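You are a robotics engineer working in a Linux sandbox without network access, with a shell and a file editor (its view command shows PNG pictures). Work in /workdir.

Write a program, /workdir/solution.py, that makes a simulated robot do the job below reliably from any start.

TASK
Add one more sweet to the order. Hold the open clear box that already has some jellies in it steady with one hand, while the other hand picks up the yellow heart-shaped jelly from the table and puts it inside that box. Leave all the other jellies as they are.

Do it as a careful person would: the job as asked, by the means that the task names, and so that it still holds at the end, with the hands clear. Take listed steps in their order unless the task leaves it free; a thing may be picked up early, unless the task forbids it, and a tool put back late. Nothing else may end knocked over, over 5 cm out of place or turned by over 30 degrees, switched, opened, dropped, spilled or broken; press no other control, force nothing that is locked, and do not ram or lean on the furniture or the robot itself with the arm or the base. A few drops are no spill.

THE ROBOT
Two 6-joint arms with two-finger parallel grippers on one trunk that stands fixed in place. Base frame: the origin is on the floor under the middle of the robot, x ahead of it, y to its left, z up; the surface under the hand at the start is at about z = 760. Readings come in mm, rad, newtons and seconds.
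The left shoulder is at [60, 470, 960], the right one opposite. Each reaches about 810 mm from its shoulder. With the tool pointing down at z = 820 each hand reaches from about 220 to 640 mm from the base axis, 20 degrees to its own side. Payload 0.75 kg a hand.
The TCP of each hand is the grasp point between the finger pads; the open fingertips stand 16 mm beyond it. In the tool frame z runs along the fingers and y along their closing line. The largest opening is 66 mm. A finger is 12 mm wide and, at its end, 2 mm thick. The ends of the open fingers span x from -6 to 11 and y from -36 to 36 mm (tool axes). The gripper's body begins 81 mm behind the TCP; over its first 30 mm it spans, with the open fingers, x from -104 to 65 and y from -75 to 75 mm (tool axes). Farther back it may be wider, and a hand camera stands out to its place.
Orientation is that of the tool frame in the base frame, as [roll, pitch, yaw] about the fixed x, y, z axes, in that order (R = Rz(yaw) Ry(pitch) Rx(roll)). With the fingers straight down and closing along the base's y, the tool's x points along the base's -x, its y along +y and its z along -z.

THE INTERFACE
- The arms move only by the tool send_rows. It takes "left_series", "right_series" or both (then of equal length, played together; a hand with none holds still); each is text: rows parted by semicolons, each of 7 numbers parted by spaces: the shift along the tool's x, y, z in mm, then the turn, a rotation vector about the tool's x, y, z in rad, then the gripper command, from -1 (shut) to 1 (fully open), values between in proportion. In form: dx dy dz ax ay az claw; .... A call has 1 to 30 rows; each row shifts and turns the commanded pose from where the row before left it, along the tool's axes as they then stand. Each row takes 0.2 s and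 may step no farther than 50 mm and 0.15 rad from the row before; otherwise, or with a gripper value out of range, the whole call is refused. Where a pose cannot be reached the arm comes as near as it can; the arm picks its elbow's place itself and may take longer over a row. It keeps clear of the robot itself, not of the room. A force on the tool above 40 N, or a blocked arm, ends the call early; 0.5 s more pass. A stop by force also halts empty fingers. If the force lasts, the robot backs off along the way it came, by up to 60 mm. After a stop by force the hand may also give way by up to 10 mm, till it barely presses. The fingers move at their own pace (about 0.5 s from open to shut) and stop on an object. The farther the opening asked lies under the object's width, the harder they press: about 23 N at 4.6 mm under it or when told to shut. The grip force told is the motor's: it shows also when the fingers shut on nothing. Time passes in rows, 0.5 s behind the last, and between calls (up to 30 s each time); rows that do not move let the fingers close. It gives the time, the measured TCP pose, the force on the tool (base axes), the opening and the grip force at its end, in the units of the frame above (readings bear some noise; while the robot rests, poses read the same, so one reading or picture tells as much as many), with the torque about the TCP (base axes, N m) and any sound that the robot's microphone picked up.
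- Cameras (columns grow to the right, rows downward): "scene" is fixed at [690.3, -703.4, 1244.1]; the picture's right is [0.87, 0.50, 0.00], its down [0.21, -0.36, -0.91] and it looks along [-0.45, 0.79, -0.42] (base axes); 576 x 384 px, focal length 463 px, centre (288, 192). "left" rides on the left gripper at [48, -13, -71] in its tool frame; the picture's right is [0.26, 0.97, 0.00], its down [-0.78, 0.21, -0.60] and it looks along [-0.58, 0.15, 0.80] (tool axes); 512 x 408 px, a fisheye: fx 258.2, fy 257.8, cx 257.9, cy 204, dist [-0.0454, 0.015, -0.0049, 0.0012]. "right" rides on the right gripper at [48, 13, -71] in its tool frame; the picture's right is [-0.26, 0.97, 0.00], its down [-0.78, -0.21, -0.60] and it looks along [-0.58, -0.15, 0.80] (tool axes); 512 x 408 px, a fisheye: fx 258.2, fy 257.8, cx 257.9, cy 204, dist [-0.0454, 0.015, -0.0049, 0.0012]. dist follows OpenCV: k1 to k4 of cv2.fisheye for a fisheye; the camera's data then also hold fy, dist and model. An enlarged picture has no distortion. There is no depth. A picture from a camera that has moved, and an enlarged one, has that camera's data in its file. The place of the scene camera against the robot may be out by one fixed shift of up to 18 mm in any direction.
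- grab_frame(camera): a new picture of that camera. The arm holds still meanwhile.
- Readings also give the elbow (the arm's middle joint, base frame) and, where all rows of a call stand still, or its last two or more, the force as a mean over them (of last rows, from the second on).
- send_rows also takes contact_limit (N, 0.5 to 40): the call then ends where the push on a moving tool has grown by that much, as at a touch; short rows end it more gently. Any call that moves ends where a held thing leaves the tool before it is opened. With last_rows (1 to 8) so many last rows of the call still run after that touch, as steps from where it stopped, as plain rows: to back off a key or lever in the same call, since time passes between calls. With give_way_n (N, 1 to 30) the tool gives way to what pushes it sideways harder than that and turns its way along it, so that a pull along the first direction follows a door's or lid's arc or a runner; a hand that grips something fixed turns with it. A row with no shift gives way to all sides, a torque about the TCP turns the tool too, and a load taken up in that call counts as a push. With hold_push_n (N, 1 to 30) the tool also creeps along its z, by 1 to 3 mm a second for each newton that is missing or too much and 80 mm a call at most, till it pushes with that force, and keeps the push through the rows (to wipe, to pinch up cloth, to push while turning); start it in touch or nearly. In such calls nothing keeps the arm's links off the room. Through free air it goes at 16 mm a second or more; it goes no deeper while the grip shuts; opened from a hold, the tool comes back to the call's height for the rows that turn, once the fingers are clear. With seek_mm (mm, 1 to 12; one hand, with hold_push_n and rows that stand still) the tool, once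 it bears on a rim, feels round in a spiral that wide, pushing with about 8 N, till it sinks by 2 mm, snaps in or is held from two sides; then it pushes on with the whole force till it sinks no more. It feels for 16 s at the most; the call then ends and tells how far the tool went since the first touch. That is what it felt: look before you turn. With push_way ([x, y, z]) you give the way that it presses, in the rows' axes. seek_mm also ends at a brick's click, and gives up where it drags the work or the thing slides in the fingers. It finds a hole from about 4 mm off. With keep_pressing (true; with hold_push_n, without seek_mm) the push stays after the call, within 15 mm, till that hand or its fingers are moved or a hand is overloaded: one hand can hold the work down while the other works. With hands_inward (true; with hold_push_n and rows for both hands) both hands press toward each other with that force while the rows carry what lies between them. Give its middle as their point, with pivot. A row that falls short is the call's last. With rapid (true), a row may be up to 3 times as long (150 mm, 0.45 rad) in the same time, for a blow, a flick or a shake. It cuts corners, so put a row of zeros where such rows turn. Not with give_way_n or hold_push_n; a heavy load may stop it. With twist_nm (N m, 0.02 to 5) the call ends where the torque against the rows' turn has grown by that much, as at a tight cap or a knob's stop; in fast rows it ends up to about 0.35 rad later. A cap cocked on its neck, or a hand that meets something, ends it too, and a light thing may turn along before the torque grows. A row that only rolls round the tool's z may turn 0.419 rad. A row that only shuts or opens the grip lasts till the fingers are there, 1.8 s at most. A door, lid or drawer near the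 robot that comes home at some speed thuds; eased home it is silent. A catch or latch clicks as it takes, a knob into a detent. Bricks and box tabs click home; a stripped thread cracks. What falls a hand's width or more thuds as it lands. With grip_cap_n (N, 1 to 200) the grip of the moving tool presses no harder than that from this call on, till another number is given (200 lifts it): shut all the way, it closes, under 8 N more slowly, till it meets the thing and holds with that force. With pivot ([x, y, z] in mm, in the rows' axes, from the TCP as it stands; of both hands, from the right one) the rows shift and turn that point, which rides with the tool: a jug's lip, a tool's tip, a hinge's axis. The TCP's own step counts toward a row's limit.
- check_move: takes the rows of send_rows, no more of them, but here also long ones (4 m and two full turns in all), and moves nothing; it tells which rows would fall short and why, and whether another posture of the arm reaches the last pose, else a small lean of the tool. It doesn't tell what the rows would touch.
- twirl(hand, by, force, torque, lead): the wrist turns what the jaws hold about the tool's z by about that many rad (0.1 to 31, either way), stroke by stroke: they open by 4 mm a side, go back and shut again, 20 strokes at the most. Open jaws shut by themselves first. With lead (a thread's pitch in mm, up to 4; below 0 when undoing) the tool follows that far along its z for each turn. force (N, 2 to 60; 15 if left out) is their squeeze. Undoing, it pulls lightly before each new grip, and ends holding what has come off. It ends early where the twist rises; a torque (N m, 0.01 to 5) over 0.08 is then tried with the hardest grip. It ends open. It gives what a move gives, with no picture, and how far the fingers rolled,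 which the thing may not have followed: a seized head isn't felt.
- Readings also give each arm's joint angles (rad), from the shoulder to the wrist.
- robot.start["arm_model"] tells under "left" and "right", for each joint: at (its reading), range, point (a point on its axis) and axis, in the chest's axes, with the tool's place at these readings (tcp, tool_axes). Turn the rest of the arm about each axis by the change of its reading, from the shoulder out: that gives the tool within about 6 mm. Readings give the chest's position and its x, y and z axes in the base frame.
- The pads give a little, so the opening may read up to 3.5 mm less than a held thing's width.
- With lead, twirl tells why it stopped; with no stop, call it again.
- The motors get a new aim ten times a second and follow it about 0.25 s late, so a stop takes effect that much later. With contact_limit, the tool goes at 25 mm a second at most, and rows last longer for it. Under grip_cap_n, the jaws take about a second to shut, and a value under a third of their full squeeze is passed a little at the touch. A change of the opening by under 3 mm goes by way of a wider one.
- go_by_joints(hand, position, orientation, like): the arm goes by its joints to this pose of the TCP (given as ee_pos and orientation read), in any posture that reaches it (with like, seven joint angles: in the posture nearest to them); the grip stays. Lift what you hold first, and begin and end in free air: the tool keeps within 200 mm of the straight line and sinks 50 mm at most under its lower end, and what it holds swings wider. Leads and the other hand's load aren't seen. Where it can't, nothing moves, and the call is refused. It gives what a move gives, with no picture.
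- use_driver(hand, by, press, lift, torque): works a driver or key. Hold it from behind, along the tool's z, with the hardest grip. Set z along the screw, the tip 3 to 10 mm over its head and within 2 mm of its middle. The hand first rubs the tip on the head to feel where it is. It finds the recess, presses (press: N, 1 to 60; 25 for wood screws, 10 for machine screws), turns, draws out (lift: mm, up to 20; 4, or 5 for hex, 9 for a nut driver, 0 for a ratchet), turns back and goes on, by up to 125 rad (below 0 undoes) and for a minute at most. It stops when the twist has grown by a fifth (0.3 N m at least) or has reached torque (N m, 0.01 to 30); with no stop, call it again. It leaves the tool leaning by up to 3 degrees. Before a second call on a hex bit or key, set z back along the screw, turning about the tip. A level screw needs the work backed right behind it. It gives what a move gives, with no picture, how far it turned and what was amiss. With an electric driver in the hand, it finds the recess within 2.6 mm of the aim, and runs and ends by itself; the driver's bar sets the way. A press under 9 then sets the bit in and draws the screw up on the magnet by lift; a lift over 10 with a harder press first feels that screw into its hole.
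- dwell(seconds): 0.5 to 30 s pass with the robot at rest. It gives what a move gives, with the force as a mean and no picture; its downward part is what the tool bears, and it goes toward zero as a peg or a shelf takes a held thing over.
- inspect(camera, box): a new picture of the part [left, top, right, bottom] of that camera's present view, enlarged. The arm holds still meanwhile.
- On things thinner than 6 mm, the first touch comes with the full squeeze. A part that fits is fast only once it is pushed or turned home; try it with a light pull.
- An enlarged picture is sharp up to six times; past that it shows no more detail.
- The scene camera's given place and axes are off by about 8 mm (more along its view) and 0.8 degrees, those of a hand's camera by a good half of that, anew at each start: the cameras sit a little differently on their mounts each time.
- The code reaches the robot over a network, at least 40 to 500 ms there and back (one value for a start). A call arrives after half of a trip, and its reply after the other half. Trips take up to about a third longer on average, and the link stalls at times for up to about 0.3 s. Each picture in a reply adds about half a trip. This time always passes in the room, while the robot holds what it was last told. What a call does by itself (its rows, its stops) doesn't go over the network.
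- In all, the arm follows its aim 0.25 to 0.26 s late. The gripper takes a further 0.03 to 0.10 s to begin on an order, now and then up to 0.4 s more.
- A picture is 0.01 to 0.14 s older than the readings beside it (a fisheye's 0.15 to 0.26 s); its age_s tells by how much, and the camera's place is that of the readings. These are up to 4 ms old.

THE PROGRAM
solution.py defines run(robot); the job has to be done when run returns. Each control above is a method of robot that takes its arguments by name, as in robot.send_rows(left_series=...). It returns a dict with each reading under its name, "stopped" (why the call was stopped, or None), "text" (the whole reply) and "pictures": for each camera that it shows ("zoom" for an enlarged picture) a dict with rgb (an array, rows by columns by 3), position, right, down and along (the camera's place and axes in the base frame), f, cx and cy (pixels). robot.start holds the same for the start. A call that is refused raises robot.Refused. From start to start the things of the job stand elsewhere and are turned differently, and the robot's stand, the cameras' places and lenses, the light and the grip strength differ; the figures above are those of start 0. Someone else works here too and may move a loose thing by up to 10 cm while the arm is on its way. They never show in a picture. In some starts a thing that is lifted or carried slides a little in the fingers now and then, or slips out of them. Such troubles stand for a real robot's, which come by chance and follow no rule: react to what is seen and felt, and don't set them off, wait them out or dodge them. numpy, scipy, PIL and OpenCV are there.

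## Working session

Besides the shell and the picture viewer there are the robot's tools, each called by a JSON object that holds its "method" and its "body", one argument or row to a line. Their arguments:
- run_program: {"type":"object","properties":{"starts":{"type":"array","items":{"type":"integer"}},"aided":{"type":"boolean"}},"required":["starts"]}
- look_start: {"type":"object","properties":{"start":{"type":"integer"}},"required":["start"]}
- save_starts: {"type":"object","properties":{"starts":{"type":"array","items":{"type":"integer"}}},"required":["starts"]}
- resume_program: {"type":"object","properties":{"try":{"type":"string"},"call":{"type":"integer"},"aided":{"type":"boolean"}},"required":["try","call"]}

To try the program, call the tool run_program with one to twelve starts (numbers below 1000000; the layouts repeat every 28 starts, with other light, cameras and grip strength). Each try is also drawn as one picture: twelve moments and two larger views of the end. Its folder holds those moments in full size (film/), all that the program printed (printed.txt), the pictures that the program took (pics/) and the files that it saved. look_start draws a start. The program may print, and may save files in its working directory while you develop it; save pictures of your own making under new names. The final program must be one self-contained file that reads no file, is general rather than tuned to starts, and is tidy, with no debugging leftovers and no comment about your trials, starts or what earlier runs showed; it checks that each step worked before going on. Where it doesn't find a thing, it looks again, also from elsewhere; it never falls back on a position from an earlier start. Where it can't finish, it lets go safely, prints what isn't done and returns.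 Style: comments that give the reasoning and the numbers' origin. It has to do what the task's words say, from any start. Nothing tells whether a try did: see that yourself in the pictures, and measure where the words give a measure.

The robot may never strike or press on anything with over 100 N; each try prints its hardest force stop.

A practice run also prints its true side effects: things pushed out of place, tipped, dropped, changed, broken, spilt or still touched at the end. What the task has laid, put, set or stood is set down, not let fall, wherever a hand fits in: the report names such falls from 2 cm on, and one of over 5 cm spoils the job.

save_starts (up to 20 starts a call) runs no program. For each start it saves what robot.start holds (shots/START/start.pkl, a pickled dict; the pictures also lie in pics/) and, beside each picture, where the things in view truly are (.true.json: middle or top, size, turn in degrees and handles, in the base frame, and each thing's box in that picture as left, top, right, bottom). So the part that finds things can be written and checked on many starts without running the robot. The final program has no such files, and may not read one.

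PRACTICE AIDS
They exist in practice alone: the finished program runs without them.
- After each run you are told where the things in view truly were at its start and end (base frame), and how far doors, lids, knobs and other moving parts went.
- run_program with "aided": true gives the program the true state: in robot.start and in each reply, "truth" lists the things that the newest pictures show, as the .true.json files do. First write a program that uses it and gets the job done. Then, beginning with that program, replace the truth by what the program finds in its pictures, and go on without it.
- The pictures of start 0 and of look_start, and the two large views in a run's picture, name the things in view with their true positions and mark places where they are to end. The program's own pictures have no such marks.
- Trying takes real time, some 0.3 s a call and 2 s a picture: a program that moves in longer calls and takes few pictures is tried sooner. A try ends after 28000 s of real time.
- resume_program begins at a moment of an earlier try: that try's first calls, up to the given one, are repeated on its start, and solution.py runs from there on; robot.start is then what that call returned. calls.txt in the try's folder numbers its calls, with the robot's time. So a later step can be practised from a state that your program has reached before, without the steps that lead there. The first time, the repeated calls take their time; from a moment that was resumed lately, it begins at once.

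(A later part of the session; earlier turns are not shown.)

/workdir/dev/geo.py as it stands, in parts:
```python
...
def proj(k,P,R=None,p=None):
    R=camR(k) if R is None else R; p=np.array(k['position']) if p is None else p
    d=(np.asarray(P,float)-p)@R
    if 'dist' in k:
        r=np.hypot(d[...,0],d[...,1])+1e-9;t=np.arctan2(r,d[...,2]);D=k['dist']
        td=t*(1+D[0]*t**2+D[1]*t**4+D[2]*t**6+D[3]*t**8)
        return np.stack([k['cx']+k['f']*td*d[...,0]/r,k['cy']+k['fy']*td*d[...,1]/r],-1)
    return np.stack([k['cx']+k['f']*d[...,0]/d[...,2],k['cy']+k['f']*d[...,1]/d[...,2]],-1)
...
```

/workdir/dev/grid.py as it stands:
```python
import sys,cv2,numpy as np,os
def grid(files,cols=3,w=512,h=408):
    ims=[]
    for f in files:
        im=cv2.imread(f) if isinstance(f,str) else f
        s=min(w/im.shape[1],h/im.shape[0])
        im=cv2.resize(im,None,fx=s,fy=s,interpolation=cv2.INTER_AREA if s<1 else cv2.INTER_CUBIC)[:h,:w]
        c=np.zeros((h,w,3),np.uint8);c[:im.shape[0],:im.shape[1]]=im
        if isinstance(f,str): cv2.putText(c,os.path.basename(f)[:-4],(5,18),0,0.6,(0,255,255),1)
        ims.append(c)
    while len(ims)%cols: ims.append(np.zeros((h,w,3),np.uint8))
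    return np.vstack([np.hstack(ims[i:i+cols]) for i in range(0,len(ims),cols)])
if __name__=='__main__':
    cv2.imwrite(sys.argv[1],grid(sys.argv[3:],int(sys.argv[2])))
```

{"method": "run_program", "body": {
  "starts": [0,1,7,12,16,18,21,24],
  "aided": true
}}

```text
start 0: the program ran to its end; ended at 44 s after 48 calls; force stops 0; side effects: none; picture: runs/005_start0/film.png
truly, at the start (base frame, mm): order box middle [430.0, -147.0, 808.0], turned 55.0 degrees; heart jelly middle [428.0, 112.0, 769.0]; flower jelly middle [367.0, -166.0, 793.0]; swirl jelly middle [367.0, -166.0, 774.0]; shell jelly middle [451.0, -166.0, 794.0]; daisy jelly middle [435.0, -96.0, 792.0]; flower jelly middle [406.0, -136.0, 772.0]; star jelly middle [413.0, -196.0, 773.0]; heart jelly middle [435.0, -96.0, 772.0]; rose jelly middle [453.0, -167.0, 773.0]; flower jelly middle [527.0, 29.0, 794.0]; ring jelly middle [457.0, -230.0, 774.0]; dahlia jelly middle [483.0, -124.0, 773.0]; barcode sticker middle [540.0, -195.0, 806.0], turned 62.0 degrees; ring jelly middle [527.0, 28.0, 774.0]; daisy jelly middle [497.0, -198.0, 772.0]
truly, at the end (base frame, mm): order box middle [430.0, -147.0, 808.0], turned 55.0 degrees; heart jelly middle [428.0, 112.0, 769.0]; daisy jelly middle [435.0, -96.0, 792.0]; flower jelly middle [367.0, -166.0, 793.0]; flower jelly middle [406.0, -136.0, 772.0]; heart jelly middle [435.0, -96.0, 772.0]; swirl jelly middle [367.0, -166.0, 774.0]; shell jelly middle [451.0, -166.0, 794.0]; rose jelly middle [453.0, -167.0, 773.0]; star jelly middle [413.0, -196.0, 773.0]; dahlia jelly middle [483.0, -124.0, 773.0]; ring jelly middle [457.0, -230.0, 774.0]; daisy jelly middle [497.0, -198.0, 772.0]; barcode sticker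 middle [540.0, -195.0, 806.0], turned 62.0 degrees; dessert fork middle [425.0, -355.0, 764.0], turned 76.0 degrees; flower jelly middle [528.0, -155.0, 772.0]
left 2.2 [398. 132. 980.] [5.4] [ 0.7  0.8 -0.1] [ 4.2 -1.4 -3.1] 66.0
right 4.3 [ 404. -202. 1000.] [8.4] [0.1 0.1 0.5] [ 0.5 -1.2 -8.3] 66.0
right 9.4 [ 418. -251.  945.] [6.1, 6.6, 6.6, 2.0, 1.8] [-0.1 -0.  -0.1] [0.7 0.4 8.7] 66.0
right 11.4 [ 418. -251.  905.] [15.4, 1.4] [ 0.  -0.3  0. ] [-2.3 -2.6 -7. ] 66.0
left 17.2 [418. 122. 890.] [7.1, 7.4, 9.9, 4.7, 2.0, 1.9] [ 0.2  0.1 -0.2] [ 3.1 -2.4 14.2] 66.0
left 24.9 [418. 122. 890.] [4.0, 4.8, 4.9, 2.1, 2.0, 2.0, 0.9] [-0.  -0.1  0.1] [-0.8  1.2 -5.1] 66.0
left 27.1 [418. 122. 835.] [3.7, 0.7] [ 0.  -0.1  0.1] [-3.2  2.7 -8.1] 66.0
left 29.8 [418. 122. 930.] [26.1, 5.8] [0.3 0.1 0.1] [ 2.  -2.5 16.5] 66.0
left 35.8 [343. -61. 965.] [5.7] [ 0.5 -1.   0.3] [-2.3  1.  17.7] 38.0
left 38.3 [376. -85. 908.] [20.9, 1.9] [-0.5 -0.1  0.1] [ 0.   1.1 -3.5] 38.0
left 44.2 [384. -90. 850.] [5.5, 5.3, 2.9, 4.0, 8.4, 1.9] [ 0.1  0.2 -0.3] [ 0.3 -0.8  8.6] 38.0

start 1: the program ran to its end; ended at 46 s after 44 calls; force stops 0; side effects: none; picture: runs/005_start1/film.png
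truly, at the start (base frame, mm): order box middle [480.0, -97.0, 808.0], turned 55.0 degrees; heart jelly middle [382.0, 149.0, 769.0]; flower jelly middle [417.0, -116.0, 793.0]; swirl jelly middle [417.0, -116.0, 774.0]; flower jelly middle [456.0, -86.0, 772.0]; star jelly middle [463.0, -146.0, 773.0]; shell jelly middle [501.0, -116.0, 794.0]; daisy jelly middle [485.0, -46.0, 792.0]; heart jelly middle [485.0, -46.0, 772.0]; rose jelly middle [503.0, -117.0, 773.0]; ring jelly middle [507.0, -180.0, 774.0]; dahlia jelly middle [533.0, -74.0, 773.0]; daisy jelly middle [547.0, -148.0, 772.0]; barcode sticker middle [590.0, -145.0, 806.0], turned 62.0 degrees; dessert fork middle [475.0, -305.0, 764.0], turned 76.0 degrees; flower jelly middle [578.0, -105.0, 772.0]
truly, at the end (base frame, mm): order box middle [480.0, -97.0, 808.0], turned 55.0 degrees; heart jelly middle [382.0, 149.0, 769.0]; daisy jelly middle [485.0, -46.0, 792.0]; flower jelly middle [417.0, -116.0, 793.0]; flower jelly middle [456.0, -86.0, 772.0]; heart jelly middle [485.0, -46.0, 772.0]; swirl jelly middle [417.0, -116.0, 774.0]; shell jelly middle [501.0, -116.0, 794.0]; rose jelly middle [503.0, -117.0, 773.0]; star jelly middle [463.0, -146.0, 773.0]; dahlia jelly middle [533.0, -74.0, 773.0]; ring jelly middle [507.0, -180.0, 774.0]; daisy jelly middle [547.0, -148.0, 772.0]; barcode sticker middle [590.0, -145.0, 806.0], turned 62.0 degrees; dessert fork middle [475.0, -305.0, 764.0], turned 76.0 degrees; flower jelly middle [578.0, -105.0, 772.0]
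left 2.2 [352. 169. 980.] [6.1] [ 1.1  1.1 -0. ] [0.1 1.9 5.8] 66.1
right 4.4 [ 454. -152. 1000.] [4.3] [-0.3  0.2  0.7] [ 1.9 -0.4 -3.8] 66.1
right 7.1 [ 468. -201.  945.] [16.3, 0.6] [-0.   0.1  0.1] [ 0.3 -1.1 13. ] 66.1
right 11.5 [ 468. -201.  905.] [16.9, 3.3, 3.4, 0.3] [-0.   0.3  0.1] [ 0.8  0.8 -4. ] 66.1
left 14.7 [372. 159. 890.] [14.2, 1.2] [-0.   0.1 -0. ] [ 0.   1.5 -8.1] 66.1
left 26.0 [372. 159. 890.] [4.0, 4.2, 4.4, 4.4, 3.4, 2.3, 2.3, 2.3, 2.5, 1.5] [-0.2 -0.2  0. ] [ 0.9 -1.   5.2] 66.1
left 28.7 [372. 159. 835.] [13.4, 1.6] [-0.2 -0.2  0. ] [-0.1  3.  -6.4] 66.1
left 32.1 [372. 159. 930.] [20.9, 1.7] [ 0.1  0.3 -0.2] [ 2.2 -0.7 14.5] 66.1
left 38.0 [399. -16. 967.] [16.7] [-0.9 -1.3  0.2] [ 2.3 -2.3 -2.1] 38.1
left 41.7 [428. -36. 909.] [2.8, 2.1, 1.2] [-0.1 -0.  -0.3] [ 0.1  3.1 -3.4] 38.1
left 45.1 [434. -40. 850.] [3.7, 5.3, 1.1] [-0.2  0.1  0.3] [ 1.1  2.  -1.9] 38.1

start 7: the program ran to its end; ended at 41 s after 47 calls; force stops 0; side effects: none; picture: runs/005_start7/film.png
truly, at the start (base frame, mm): order box middle [430.0, -47.0, 808.0], turned 55.0 degrees; heart jelly middle [392.0, 160.0, 769.0]; flower jelly middle [367.0, -66.0, 793.0]; swirl jelly middle [367.0, -66.0, 774.0]; star jelly middle [413.0, -96.0, 773.0]; shell jelly middle [451.0, -66.0, 794.0]; ring jelly middle [457.0, -130.0, 774.0]; flower jelly middle [406.0, -36.0, 772.0]; rose jelly middle [453.0, -67.0, 773.0]; daisy jelly middle [435.0, 4.0, 792.0]; dessert fork middle [425.0, -255.0, 764.0], turned 76.0 degrees; daisy jelly middle [497.0, -98.0, 772.0]; barcode sticker middle [540.0, -95.0, 806.0], turned 62.0 degrees; heart jelly middle [435.0, 4.0, 772.0]; dahlia jelly middle [483.0, -24.0, 773.0]; flower jelly middle [528.0,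 -55.0, 772.0]
truly, at the end (base frame, mm): order box middle [430.0, -47.0, 808.0], turned 55.0 degrees; heart jelly middle [392.0, 160.0, 769.0]; daisy jelly middle [435.0, 4.0, 792.0]; flower jelly middle [406.0, -36.0, 772.0]; heart jelly middle [435.0, 4.0, 772.0]; flower jelly middle [367.0, -66.0, 793.0]; swirl jelly middle [367.0, -66.0, 774.0]; shell jelly middle [451.0, -66.0, 794.0]; rose jelly middle [453.0, -67.0, 773.0]; dahlia jelly middle [483.0, -24.0, 773.0]; star jelly middle [413.0, -96.0, 773.0]; ring jelly middle [457.0, -130.0, 774.0]; daisy jelly middle [497.0, -98.0, 772.0]; dessert fork middle [425.0, -255.0, 764.0], turned 76.0 degrees; flower jelly middle [528.0, -55.0, 772.0]; shell jelly middle [545.0, 75.0, 794.0]
left 1.9 [362. 180. 980.] [7.5] [-0.1  0.  -0.1] [ 1.2  1.6 -7.2] 65.9
right 3.8 [ 404. -102. 1000.] [3.9] [-0.2  0.4  0.7] [ 1.7  0.4 -3.5] 65.9
right 6.1 [ 418. -151.  945.] [17.0, 1.5] [-0.1 -0.2  0.2] [-0.6 -1.7 12.3] 65.9
right 9.0 [ 418. -151.  905.] [14.4, 3.1, 0.9] [-0.1  0.1  0. ] [ 0.3  0.2 -4. ] 65.9
left 16.4 [382. 170. 890.] [2.2, 3.3, 3.3, 4.0, 4.1, 3.9, 3.4, 0.8] [-0.1 -0.   0.1] [ 2.9 -2.2 13.1] 65.9
left 24.6 [382. 170. 890.] [2.4, 2.9, 3.0, 2.9, 2.9, 2.9, 2.6, 1.4] [ 0.2 -0.3 -0.1] [-1.4  1.5 -6.1] 65.9
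left 25.7 [382. 170. 835.] [1.8] [ 0.3 -0.2  0. ] [-2.5  2.6 -7.1] 65.9
left 28.3 [382. 170. 930.] [22.2, 1.9] [ 0.1 -0.   0.1] [ 2.3 -1.1 13.9] 65.9
left 34.1 [368.  21. 970.] [16.4] [-1.2 -1.4  0.3] [-0.9 -1.8 -2.2] 37.8
left 37.2 [384.  10. 910.] [6.1, 5.4, 0.7] [ 0.2  0.1 -0.1] [ 1.3 -0.1 -1.9] 37.8
left 41.0 [384.  10. 850.] [6.1, 3.9, 4.2, 1.4] [0.2 0.1 0.2] [-0.1 -1.2  0.2] 37.8

start 12: the program ran to its end; ended at 74 s after 55 calls; force stops 0; side effects: none; picture: runs/005_start12/film.png
truly, at the start (base frame, mm): order box middle [480.0, -97.0, 808.0], turned 55.0 degrees; heart jelly middle [380.0, 102.0, 769.0]; flower jelly middle [417.0, -116.0, 793.0]; swirl jelly middle [417.0, -116.0, 774.0]; daisy jelly middle [485.0, -46.0, 792.0]; star jelly middle [463.0, -146.0, 773.0]; shell jelly middle [501.0, -116.0, 794.0]; flower jelly middle [577.0, 79.0, 794.0]; flower jelly middle [456.0, -86.0, 772.0]; heart jelly middle [485.0, -46.0, 772.0]; ring jelly middle [507.0, -180.0, 774.0]; ring jelly middle [577.0, 78.0, 774.0]; rose jelly middle [503.0, -117.0, 773.0]; shell jelly middle [595.0, 25.0, 794.0]; dessert fork middle [475.0, -305.0, 764.0], turned 76.0 degrees; order box lid middle [669.0, 74.0, 870.0], turned 118.0 degrees
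truly, at the end (base frame, mm): order box middle [480.0, -97.0, 808.0], turned 55.0 degrees; heart jelly middle [380.0, 102.0, 769.0]; daisy jelly middle [485.0, -46.0, 792.0]; heart jelly middle [485.0, -46.0, 772.0]; flower jelly middle [456.0, -86.0, 772.0]; flower jelly middle [417.0, -116.0, 793.0]; swirl jelly middle [417.0, -116.0, 774.0]; shell jelly middle [501.0, -116.0, 794.0]; rose jelly middle [503.0, -117.0, 773.0]; dahlia jelly middle [533.0, -74.0, 773.0]; star jelly middle [463.0, -146.0, 773.0]; ring jelly middle [507.0, -180.0, 774.0]; daisy jelly middle [547.0, -148.0, 772.0]; barcode sticker middle [590.0, -145.0, 806.0], turned 62.0 degrees; flower jelly middle [578.0, -105.0, 772.0]; dessert fork middle [475.0, -305.0, 764.0], turned 76.0 degrees
left 2.1 [350. 122. 980.] [7.7] [-0.3 -0.2 -0. ] [ 0.2  1.6 -7.5] 66.0
right 5.2 [ 454. -152. 1000.] [5.2] [-0.2  0.1  0.6] [ 3.5 -2.5 -2.9] 66.0
right 10.6 [ 468. -201.  945.] [17.6, 2.6, 0.9] [ 0.1 -0.1 -0.2] [-1.4  1.1 15.1] 66.0
right 21.7 [ 468. -201.  905.] [18.7, 5.0, 3.6, 4.4, 3.9, 2.8, 2.0, 1.7] [-0.1  0.1  0.2] [ 0.5 -0.   8.8] 66.0
left 29.8 [370. 112. 890.] [2.0, 4.4, 3.6, 3.1, 1.5] [0.3 0.2 0.1] [ 0.3 -3.1  3.4] 66.0
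left 36.0 [370. 112. 890.] [3.1, 2.4, 1.1] [ 0.3  0.1 -0.1] [-0.3  2.5  5.6] 66.0
left 43.5 [370. 112. 835.] [14.6, 3.6, 4.6, 3.3, 1.7] [0.2 0.1 0.3] [ 0.1 -3.9  2.1] 66.0
left 46.8 [370. 112. 930.] [15.7] [1.4 1.3 0.2] [ 2.6 -4.2 17.6] 66.0
left 55.5 [399. -16. 967.] [21.0, 21.1, 2.4] [-0.2  0.1 -0.2] [ 0.4  1.4 20.2] 38.0
left 60.9 [428. -36. 909.] [21.8, 2.8, 1.0] [-0.2  0.2  0.2] [ 0.7 -1.9 -2. ] 38.0
left 73.0 [434. -40. 850.] [6.1, 5.9, 6.9, 3.3, 3.2, 3.8, 5.6, 2.2, 1.9] [-0.1  0.  -0. ] [ 2.1 -1.6 20.1] 38.0

start 16: the program ran to its end; ended at 40 s after 41 calls; force stops 0; side effects: none; picture: runs/005_start16/film.png
truly, at the start (base frame, mm): order box middle [430.0, -147.0, 808.0], turned 55.0 degrees; heart jelly middle [310.0, 199.0, 769.0]; flower jelly middle [367.0, -166.0, 793.0]; swirl jelly middle [367.0, -166.0, 774.0]; daisy jelly middle [435.0, -96.0, 792.0]; shell jelly middle [451.0, -166.0, 794.0]; flower jelly middle [406.0, -136.0, 772.0]; star jelly middle [413.0, -196.0, 773.0]; heart jelly middle [435.0, -96.0, 772.0]; rose jelly middle [453.0, -167.0, 773.0]; ring jelly middle [457.0, -230.0, 774.0]; dahlia jelly middle [483.0, -124.0, 773.0]; daisy jelly middle [497.0, -198.0, 772.0]; barcode sticker middle [540.0, -195.0, 806.0], turned 62.0 degrees; flower jelly middle [527.0, 29.0, 794.0]; flower jelly middle [528.0, -155.0, 772.0]
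truly, at the end (base frame, mm): order box middle [430.0, -147.0, 808.0], turned 55.0 degrees; heart jelly middle [310.0, 199.0, 769.0]; daisy jelly middle [435.0, -96.0, 792.0]; heart jelly middle [435.0, -96.0, 772.0]; flower jelly middle [406.0, -136.0, 772.0]; flower jelly middle [367.0, -166.0, 793.0]; swirl jelly middle [367.0, -166.0, 774.0]; shell jelly middle [451.0, -166.0, 794.0]; rose jelly middle [453.0, -167.0, 773.0]; dahlia jelly middle [483.0, -124.0, 773.0]; star jelly middle [413.0, -196.0, 773.0]; ring jelly middle [457.0, -230.0, 774.0]; daisy jelly middle [497.0, -198.0, 772.0]; barcode sticker middle [540.0, -195.0, 806.0], turned 62.0 degrees; dessert fork middle [425.0, -355.0, 764.0], turned 76.0 degrees; flower jelly middle [528.0, -155.0, 772.0]
left 1.8 [280. 219. 980.] [4.8] [ 1.2  1.1 -0.1] [-0.9  3.1  3.5] 66.0
right 3.8 [ 404. -202. 1000.] [4.1] [-0.7  0.8  0.7] [ 3.9  0.6 -1.3] 66.0
right 8.1 [ 418. -251.  945.] [7.2, 9.3, 9.5, 0.6] [0.1 0.2 0. ] [ 1.1  1.3 13.2] 66.0
right 10.4 [ 418. -251.  905.] [19.6, 0.5] [ 0.3 -0.4  0.1] [-1.8 -1.7 -6.2] 66.0
left 13.2 [300. 209. 890.] [11.9, 1.1] [-0.1 -0.1  0.2] [-2.   2.1 -8. ] 66.0
left 19.9 [300. 209. 890.] [2.9, 2.9, 3.1, 3.6, 1.6] [ 0.   0.3 -0.1] [1.3 0.9 4.7] 66.0
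left 22.1 [300. 209. 835.] [12.1, 0.8] [ 0.   0.1 -0.1] [-1.3  3.3 -6.4] 66.0
left 24.2 [300. 209. 930.] [18.1] [1.6 1.5 0. ] [ 2.1 -1.9 10.6] 66.0
left 30.3 [343. -61. 965.] [13.8] [0.9 0.4 0. ] [ 2.2  0.8 -2.9] 37.9
left 36.3 [376. -85. 908.] [2.1, 18.0, 10.2, 2.9, 5.1, 1.6] [-0.3  0.  -0.4] [ 2.6  0.3 22.9] 37.9
left 39.7 [384. -90. 850.] [29.9, 7.2, 1.6] [0.5 0.2 0.1] [ 1.4 -1.1 -2.9] 37.9

start 18: the program ran to its end; ended at 55 s after 50 calls; force stops 0; side effects: none; picture: runs/005_start18/film.png
truly, at the start (base frame, mm): order box middle [430.0, -47.0, 808.0], turned 55.0 degrees; heart jelly middle [425.0, 149.0, 769.0]; flower jelly middle [367.0, -66.0, 793.0]; swirl jelly middle [367.0, -66.0, 774.0]; star jelly middle [413.0, -96.0, 773.0]; shell jelly middle [451.0, -66.0, 794.0]; ring jelly middle [457.0, -130.0, 774.0]; daisy jelly middle [435.0, 4.0, 792.0]; flower jelly middle [406.0, -36.0, 772.0]; rose jelly middle [453.0, -67.0, 773.0]; dessert fork middle [425.0, -255.0, 764.0], turned 76.0 degrees; flower jelly middle [527.0, 129.0, 794.0]; heart jelly middle [435.0, 4.0, 772.0]; barcode sticker middle [540.0, -95.0, 806.0], turned 62.0 degrees; daisy jelly middle [497.0, -98.0, 772.0]; ring jelly middle [527.0, 128.0, 774.0]
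truly, at the end (base frame, mm): order box middle [430.0, -47.0, 808.0], turned 55.0 degrees; heart jelly middle [425.0, 149.0, 769.0]; daisy jelly middle [435.0, 4.0, 792.0]; heart jelly middle [435.0, 4.0, 772.0]; flower jelly middle [406.0, -36.0, 772.0]; flower jelly middle [367.0, -66.0, 793.0]; swirl jelly middle [367.0, -66.0, 774.0]; shell jelly middle [451.0, -66.0, 794.0]; rose jelly middle [453.0, -67.0, 773.0]; dahlia jelly middle [483.0, -24.0, 773.0]; star jelly middle [413.0, -96.0, 773.0]; ring jelly middle [457.0, -130.0, 774.0]; daisy jelly middle [497.0, -98.0, 772.0]; barcode sticker middle [540.0, -95.0, 806.0], turned 62.0 degrees; dessert fork middle [425.0, -255.0, 764.0], turned 76.0 degrees; flower jelly middle [528.0, -55.0, 772.0]
left 1.9 [395. 169. 980.] [9.1] [0.3 0.3 0. ] [ 1.  0. -9.] 66.0
right 4.3 [ 404. -102. 1000.] [3.8] [-0.2  0.2  0.6] [ 1.3  1.5 -3.3] 66.0
right 7.3 [ 418. -151.  945.] [15.8, 0.8] [0.  0.2 0. ] [-1.1 -1.1 12.1] 66.0
right 11.1 [ 418. -151.  905.] [13.7, 3.4, 0.7] [ 0.1 -0.3  0. ] [-0.9  0.8 -4.9] 66.0
left 20.7 [415. 159. 890.] [2.8, 2.8, 3.9, 4.7, 4.8, 4.9, 4.0, 1.1] [-0.1 -0.1  0.4] [ 2.5 -3.1 15. ] 66.0
left 31.0 [415. 159. 890.] [2.5, 3.0, 3.1, 2.9, 3.0, 2.6, 2.6, 0.4] [-0.3 -0.3 -0. ] [-1.5  1.7 -2.4] 66.0
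left 33.8 [415. 159. 835.] [6.9, 0.5] [-0.  0.  0.] [-3.2  3.6 -8.6] 66.0
left 37.5 [415. 159. 930.] [24.7, 5.4] [0.5 0.2 0. ] [ 1.4 -1.8 15.8] 66.0
left 43.5 [368.  21. 970.] [19.6] [-1.1 -2.   0.3] [-0.7 -1.1 -3.7] 38.1
left 47.6 [384.  10. 910.] [6.5, 6.0, 0.6] [0.2 0.2 0.1] [ 1.8  0.1 -3.3] 38.1
left 54.5 [384.  10. 850.] [6.2, 7.6, 9.0, 8.5, 6.1, 0.9] [0.1 0.1 0.1] [ 2.6 -4.6 22.6] 38.1

start 21: the program ran to its end; ended at 43 s after 42 calls; force stops 0; side effects: none; picture: runs/005_start21/film.png
truly, at the start (base frame, mm): order box middle [480.0, -197.0, 808.0], turned 55.0 degrees; heart jelly middle [480.0, 140.0, 769.0]; flower jelly middle [417.0, -216.0, 793.0]; swirl jelly middle [417.0, -216.0, 774.0]; shell jelly middle [501.0, -216.0, 794.0]; star jelly middle [463.0, -246.0, 773.0]; flower jelly middle [456.0, -186.0, 772.0]; daisy jelly middle [485.0, -146.0, 792.0]; rose jelly middle [503.0, -217.0, 773.0]; heart jelly middle [485.0, -146.0, 772.0]; ring jelly middle [507.0, -280.0, 774.0]; dahlia jelly middle [533.0, -174.0, 773.0]; daisy jelly middle [547.0, -248.0, 772.0]; barcode sticker middle [590.0, -245.0, 806.0], turned 62.0 degrees; dessert fork middle [475.0, -405.0, 764.0], turned 76.0 degrees; flower jelly middle [578.0, -205.0, 772.0]
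truly, at the end (base frame, mm): order box middle [480.0, -197.0, 808.0], turned 55.0 degrees; heart jelly middle [480.0, 140.0, 769.0]; daisy jelly middle [485.0, -146.0, 792.0]; ring jelly middle [507.0, -280.0, 774.0]; heart jelly middle [485.0, -146.0, 772.0]; star jelly middle [463.0, -246.0, 773.0]; shell jelly middle [501.0, -216.0, 794.0]; flower jelly middle [456.0, -186.0, 772.0]; flower jelly middle [417.0, -216.0, 793.0]; rose jelly middle [503.0, -217.0, 773.0]; daisy jelly middle [547.0, -248.0, 772.0]; swirl jelly middle [417.0, -216.0, 774.0]; barcode sticker middle [590.0, -245.0, 806.0], turned 62.0 degrees; dessert fork middle [475.0, -405.0, 764.0], turned 76.0 degrees; dahlia jelly middle [533.0, -174.0, 773.0]; flower jelly middle [578.0, -205.0, 772.0]
left 2.2 [450. 160. 980.] [2.4] [0.7 0.9 0. ] [ 1.8 -1.6 -0.1] 66.1
right 4.4 [ 454. -252. 1000.] [5.3] [-0.2  0.6  0.7] [ 3.6 -1.  -3.8] 66.1
right 10.7 [ 468. -301.  945.] [7.1, 3.8, 4.3, 4.7, 3.8, 1.8] [-0.3  0.2  0.2] [ 3.9 -0.   7.1] 66.1
right 13.1 [ 468. -301.  905.] [17.2, 1.7] [ 0.  -0.1 -0.1] [-0.9 -2.4 -7.5] 66.1
left 24.4 [470. 150. 890.] [6.0, 6.2, 10.1, 5.7, 3.0, 3.2, 3.1, 3.8, 3.9, 4.5] [ 0.1  0.1 -0.1] [ 1.4  0.  -3.9] 66.1
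left 27.4 [470. 150. 890.] [1.7] [0.1 0.1 0.1] [ 0.3  1.2 -3.3] 66.1
left 29.9 [470. 150. 835.] [5.5, 0.7] [-0.1 -0.1 -0.1] [-2.7  3.6 -7.3] 66.1
left 33.3 [470. 150. 930.] [26.0, 5.8] [ 0.2  0.2 -0. ] [ 1.  -1.6 17.6] 66.1
left 39.2 [365. -92. 943.] [3.5] [ 0.6 -1.5  0.5] [-1.6  0.5 18.5] 38.0
left 42.8 [ 417. -128.  901.] [22.2, 2.6, 1.1] [ 0.3  0.  -0.1] [ 1.4 -0.  -2.8] 38.0

start 24: the program ran to its end; ended at 50 s after 45 calls; force stops 0; side effects: none; picture: runs/005_start24/film.png
truly, at the start (base frame, mm): order box middle [430.0, -47.0, 808.0], turned 55.0 degrees; heart jelly middle [331.0, 166.0, 769.0]; flower jelly middle [367.0, -66.0, 793.0]; swirl jelly middle [367.0, -66.0, 774.0]; shell jelly middle [451.0, -66.0, 794.0]; star jelly middle [413.0, -96.0, 773.0]; flower jelly middle [406.0, -36.0, 772.0]; daisy jelly middle [435.0, 4.0, 792.0]; ring jelly middle [457.0, -130.0, 774.0]; rose jelly middle [453.0, -67.0, 773.0]; heart jelly middle [435.0, 4.0, 772.0]; barcode sticker middle [540.0, -95.0, 806.0], turned 62.0 degrees; daisy jelly middle [497.0, -98.0, 772.0]; dahlia jelly middle [483.0, -24.0, 773.0]; flower jelly middle [527.0, 129.0, 794.0]; dessert fork middle [425.0, -255.0, 764.0], turned 76.0 degrees
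truly, at the end (base frame, mm): order box middle [430.0, -47.0, 808.0], turned 55.0 degrees; heart jelly middle [331.0, 166.0, 769.0]; daisy jelly middle [435.0, 4.0, 792.0]; flower jelly middle [406.0, -36.0, 772.0]; flower jelly middle [367.0, -66.0, 793.0]; heart jelly middle [435.0, 4.0, 772.0]; swirl jelly middle [367.0, -66.0, 774.0]; shell jelly middle [451.0, -66.0, 794.0]; rose jelly middle [453.0, -67.0, 773.0]; dahlia jelly middle [483.0, -24.0, 773.0]; star jelly middle [413.0, -96.0, 773.0]; ring jelly middle [457.0, -130.0, 774.0]; daisy jelly middle [497.0, -98.0, 772.0]; barcode sticker middle [540.0, -95.0, 806.0], turned 62.0 degrees; dessert fork middle [425.0, -255.0, 764.0], turned 76.0 degrees; flower jelly middle [528.0, -55.0, 772.0]
left 1.9 [301. 186. 980.] [5.2] [1.3 1.  0. ] [-0.7  2.8  4.3] 66.1
right 4.3 [ 404. -102. 1000.] [4.7] [-0.4  0.5  0.8] [ 2.2  2.2 -3.5] 66.1
right 9.3 [ 418. -151.  945.] [14.8, 2.5, 2.1, 0.8] [ 0.2 -0.1  0.1] [-2.1 -0.3 10.2] 66.1
right 14.2 [ 418. -151.  905.] [15.7, 2.8, 4.4, 1.5] [-0.3  0.5  0. ] [ 2.5 -0.1 -3.7] 66.1
left 17.6 [321. 176. 890.] [10.2, 1.5] [-0.  -0.1 -0.1] [-0.9  3.1 -5.1] 66.1
left 26.8 [321. 176. 890.] [2.7, 2.2, 2.1, 2.7, 2.8, 2.7, 1.4] [0.3 0.1 0.1] [ 2.  -1.2  9. ] 66.1
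left 29.6 [321. 176. 835.] [18.3, 1.0] [ 0.  -0.1  0. ] [-3.5  3.6 -7.2] 66.1
left 32.2 [321. 176. 930.] [18.1] [ 1.6  1.4 -0.1] [ 2.  -1.5  9.3] 66.1
left 38.3 [368.  21. 970.] [14.5] [0.5 0.3 0.3] [-1.1 -1.  -4.9] 38.0
left 44.1 [384.  10. 910.] [5.1, 5.6, 12.0, 10.1, 0.7] [-0.2  0.1  0.1] [ 1.3 -2.1 18.2] 38.0
left 49.1 [384.  10. 850.] [24.0, 5.0, 2.2, 1.6] [ 0.5  0.3 -0.1] [-1.1 -0.8 -2.8] 38.0
```

```bash
ls /workdir/runs
```

```text
003_start3
004_start4
005_start0
005_start1
005_start12
005_start16
005_start18
005_start21
005_start24
005_start7
```

```bash
cd /workdir && cat > dev/data.py <<'E'
import pickle,glob,sys,json,os
sys.path.insert(0,'/workdir/dev')
from geo import *
from grid import grid
np.set_printoptions(precision=1,suppress=True,linewidth=200)
def load(run): return pickle.load(open(f'/workdir/runs/{run}/log.pkl','rb'))
RUNS=['005_start%d'%s for s in(0,1,7,12,16,18,21,24)]
def pics(L):
    out={}
    for k,r in L:
        if k=='start':
            for c,p in r['pictures'].items(): out['s_'+c]=(p,r,c)
        elif k=='szoom': out['szoom']=(r['pictures']['zoom'],r,'scene')
        elif k in('pic','zoom'):
            out[r['tag']+('z' if k=='zoom' else '')]=(list(r['pictures'].values())[0],r,r['hand'])
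    return out
def truth(L):
    T=L[0][1]['truth']
    return [t for t in T if t['name']=='order box'][0],[t for t in T if t['name']=='heart jelly'][0]
def save(name,im): cv2.imwrite('/workdir/viz/'+name,im[...,::-1] if im.ndim==3 else im)
E
python3 - <<'E'
import sys;sys.path.insert(0,'dev')
from data import *
save('a.png',grid([pics(load(r))['szoom'][0]['rgb'] for r in RUNS if r[9:] in('0','1','16','18','24','21')],3,576,400))
E
```

```text
(no output)
```

View /workdir/viz/a.png

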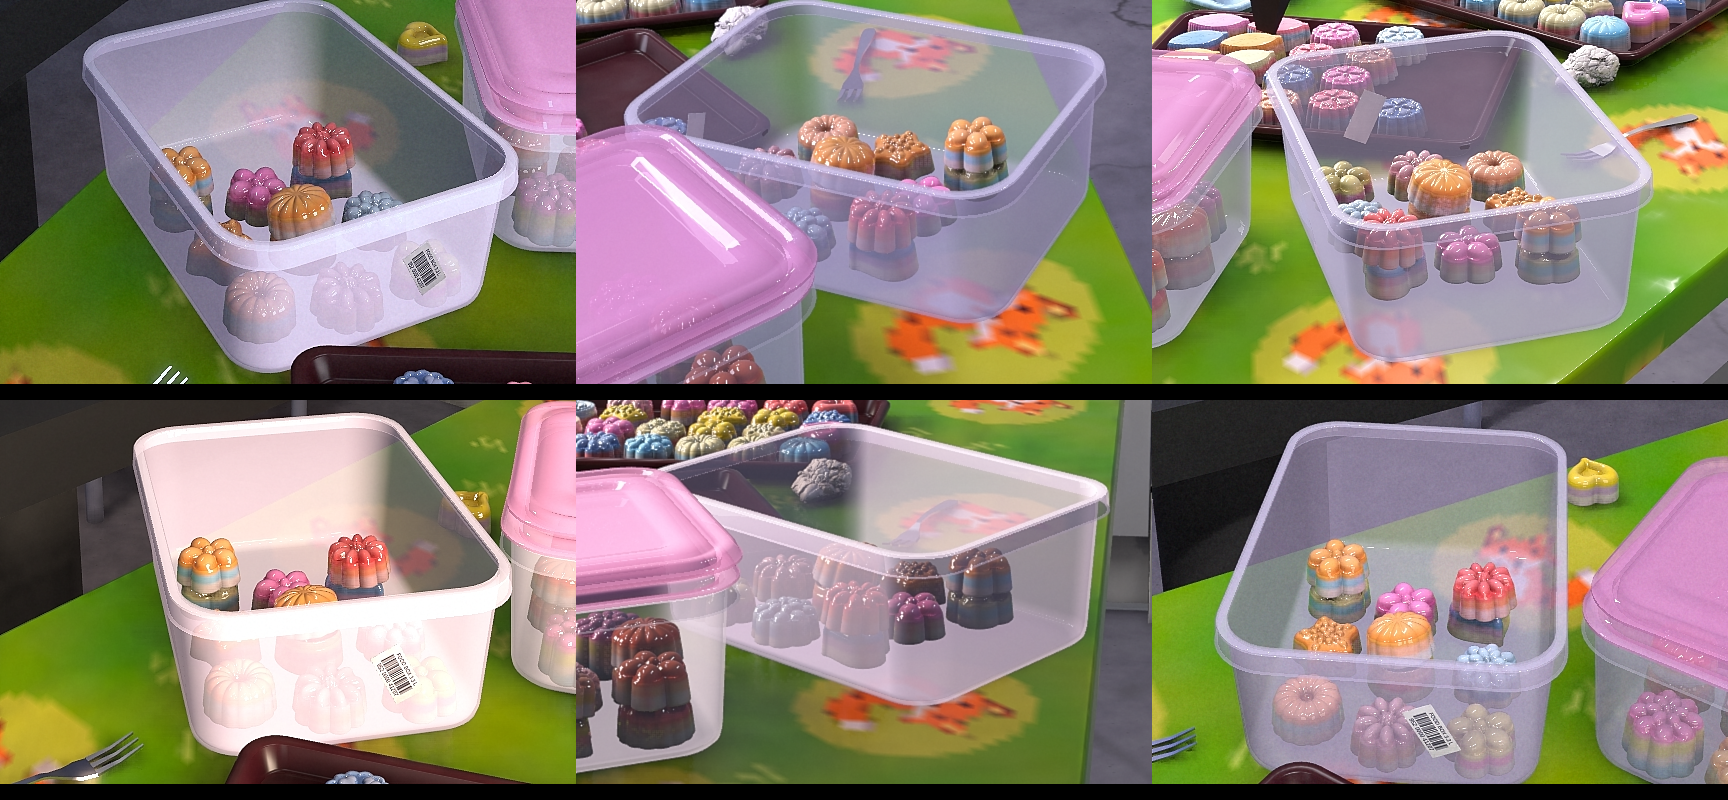

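```bash
cd /workdir && python3 - <<'E'
import sys;sys.path.insert(0,'dev')
from data import *
ims=[]
for r in ('005_start0','005_start12','005_start18','005_start21'):
    P=pics(load(r))
    ims+=[P[t][0]['rgb'] for t in('r1000','r905','p970','p910')]
save('a.png',grid(ims,4,448,357))
E
```

```text
(no output)
```

View /workdir/viz/a.png

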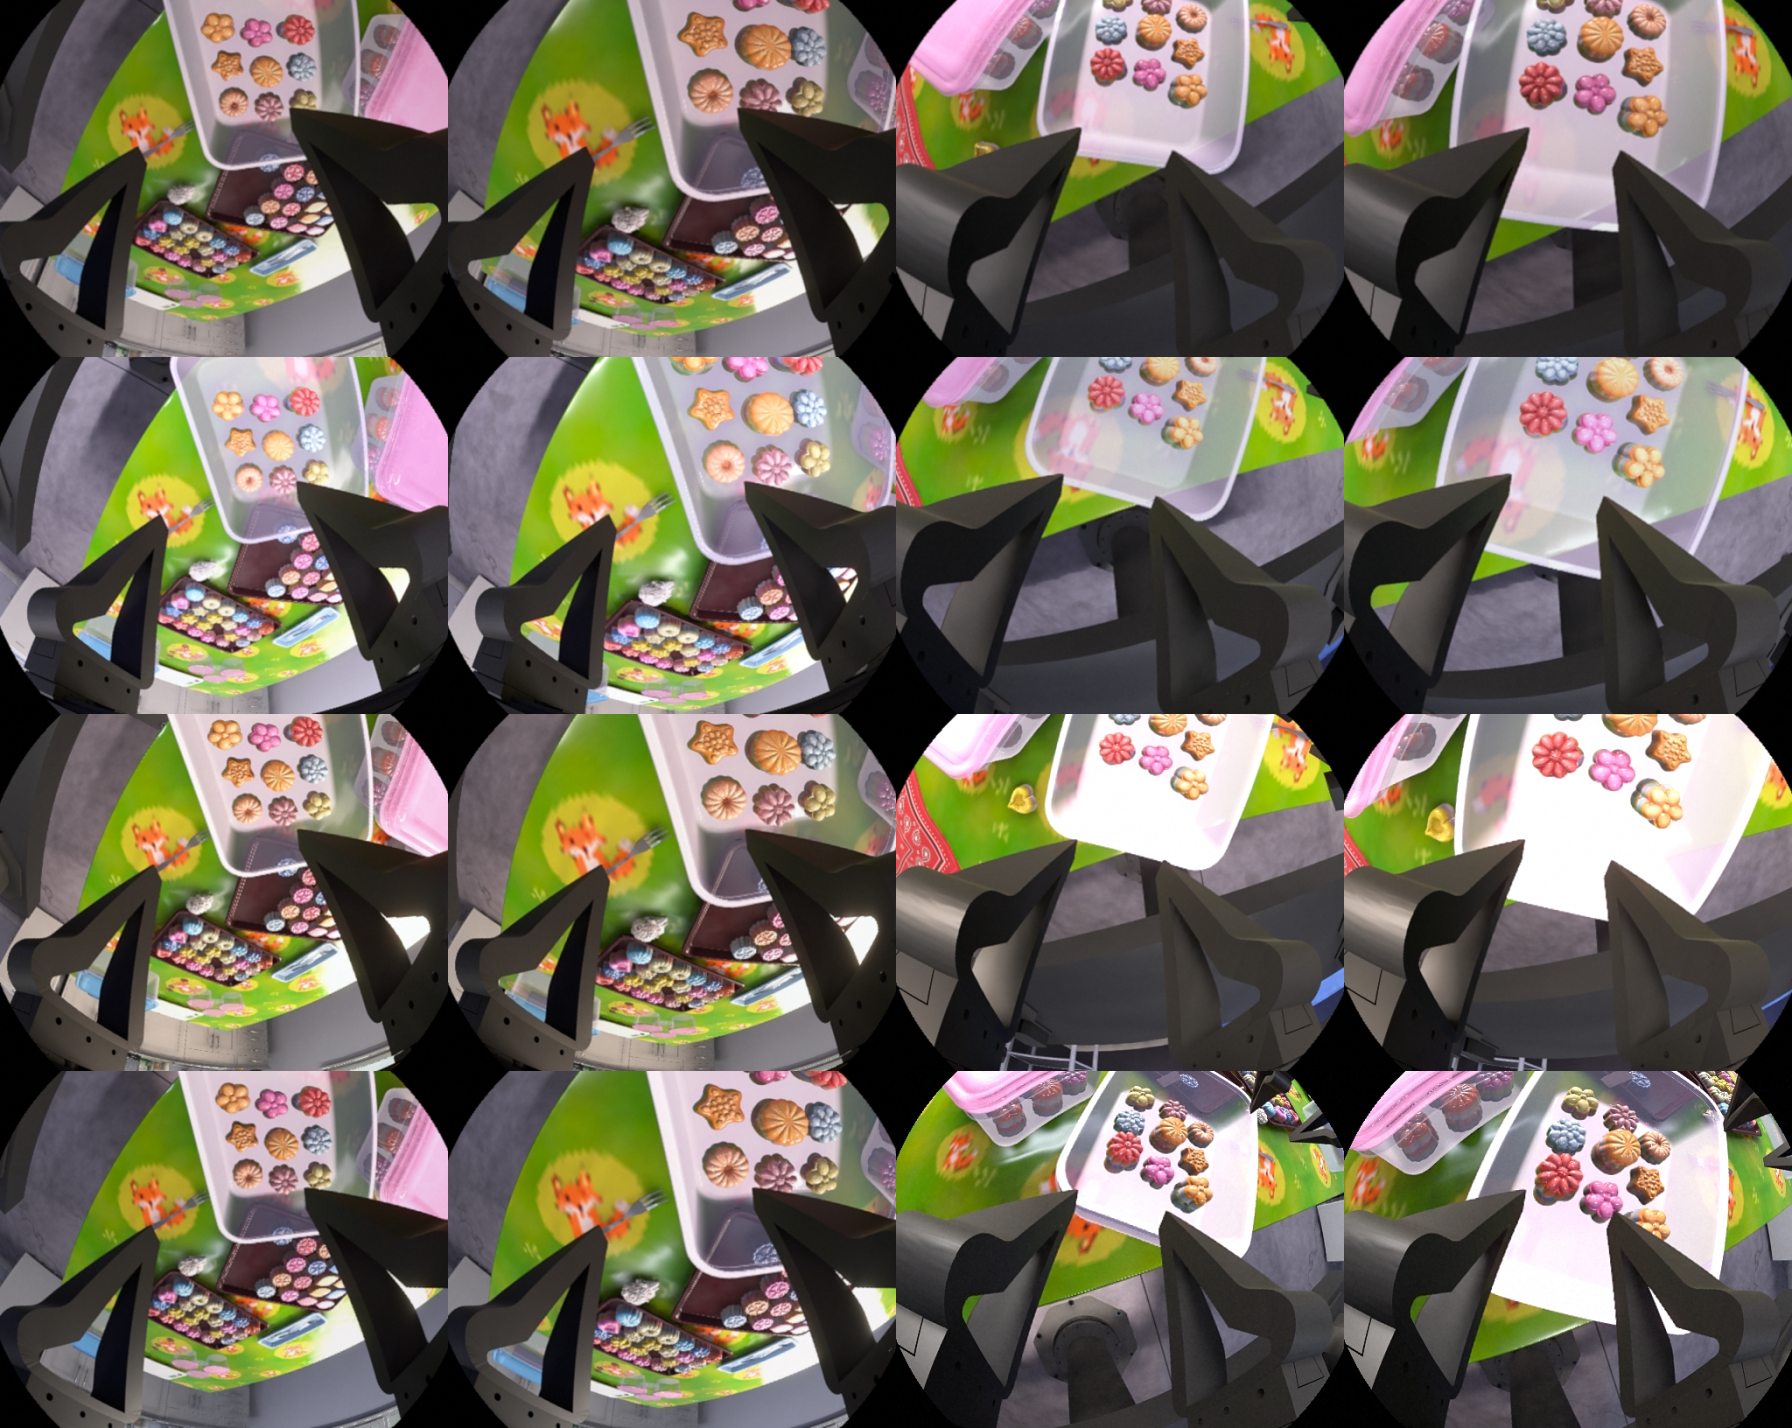

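```bash
cd /workdir && cat > dev/boxshape.py <<'E'
import sys;sys.path.insert(0,'dev')
from data import *
def ring(a,b,r,z):
    P=[];N=[]
    for k,(sx,sy) in enumerate([(1,1),(-1,1),(-1,-1),(1,-1)]):
        for t in np.linspace(0,1,7):
            an=(k+t)*np.pi/2;n=np.array([np.cos(an),np.sin(an)]);P.append([sx*(a-r),sy*(b-r)]+r*n);N.append(n)
        nx,ny=[(-1,1),(-1,-1),(1,-1),(1,1)][k]
        p0=P[-1];p1=np.array([nx*(a-r),ny*(b-r)])+r*n
        for t in np.linspace(0,1,18)[1:-1]:P.append(p0+(p1-p0)*t);N.append(n)
    P=np.array(P);return np.c_[P,np.full(len(P),z)],np.c_[N,np.zeros(len(P))]
ims=[]
for run in('005_start0','005_start24','005_start16','005_start1'):
    L=load(run);k=pics(L)['szoom'][0];b,h=truth(L)
    Rb=Rot.from_euler('z',b['yaw'],degrees=True).as_matrix();B=np.array([*b['centre'][:2],760])
    rs=[ring(94,125,30,95),ring(94.5,125.5,30.5,86),ring(89,120,25,95),ring(80,110,22,1)]
    P=np.vstack([r[0] for r in rs]);N=np.vstack([r[1] for r in rs]);T=np.cross(N,[0,0,1])
    I=np.log(k['rgb'][...,2]+20.)
    def sc(x,s):
        gx,gy=G[s]
        R=Rot.from_rotvec(x[3:]/200).as_matrix()@Rb
        q=proj(k,P@R.T+B+x[:3]);t=proj(k,(P+T)@R.T+B+x[:3])-q;t/=np.linalg.norm(t,axis=1)[:,None]
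        f=lambda g:cv2.remap(g,q[None,:,0].astype('f4'),q[None,:,1].astype('f4'),cv2.INTER_LINEAR)[0]
        return np.tanh(abs(f(gx)*t[:,1]-f(gy)*t[:,0])*s*12).mean()-(x[3:]**2).sum()*1e-4
    G={}
    for s in(3,1.5,.8):
        g=cv2.GaussianBlur(I,(0,0),s);gy,gx=np.gradient(g);G[s]=(gx,gy)
    rng=np.random.default_rng(0);m=np.zeros(6);C=np.diag([15,15,15,2,2,2.])**2
    for s in [3]*5+[1.5]*5+[.8]*8:
        X=rng.multivariate_normal(m,C,500);S=np.array([sc(x,s) for x in X]);E=X[np.argsort(-S)[:40]];m=E.mean(0);C=np.cov(E.T)*1.5
    print(run,m,S.max())
    im=cv2.resize(k['rgb'],None,fx=1.5,fy=1.5,interpolation=cv2.INTER_CUBIC)
    R=Rot.from_rotvec(m[3:]/200).as_matrix()
    for (p,_),c in zip(rs,[(255,0,0),(0,0,255),(0,120,0),(255,0,0)]):
        for q in proj(k,p@(R@Rb).T+B+m[:3]): cv2.circle(im,tuple((((q+.5)*1.5-.5)*8).astype(int)),8,c,-1,cv2.LINE_AA,3)
    for t in L[0][1]['truth']:
        if 'top_z' in t:
            q=proj(k,R@(np.array([*t['centre'][:2],t['top_z']])-B)+B+m[:3]);cv2.circle(im,tuple((q*1.5).astype(int)),2,(0,0,0),-1)
    ims.append(im)
save('a.png',grid(ims,2,864,576))
E
python3 dev/boxshape.py
```

```text
005_start0 [-9.   2.5 15.3 -3.3  0.5 -0.7] 0.4870805191229863
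005_start24 [ -4.5 -19.3   8.4   1.8  -1.4   0. ] 0.43291516217287085
005_start16 [-11.1   8.1  14.2   0.7  -2.7  -2.9] 0.5240064059254573
005_start1 [-8.7  2.7 30.2 -1.6  2.2 -0.8] 0.44423736088188337
```

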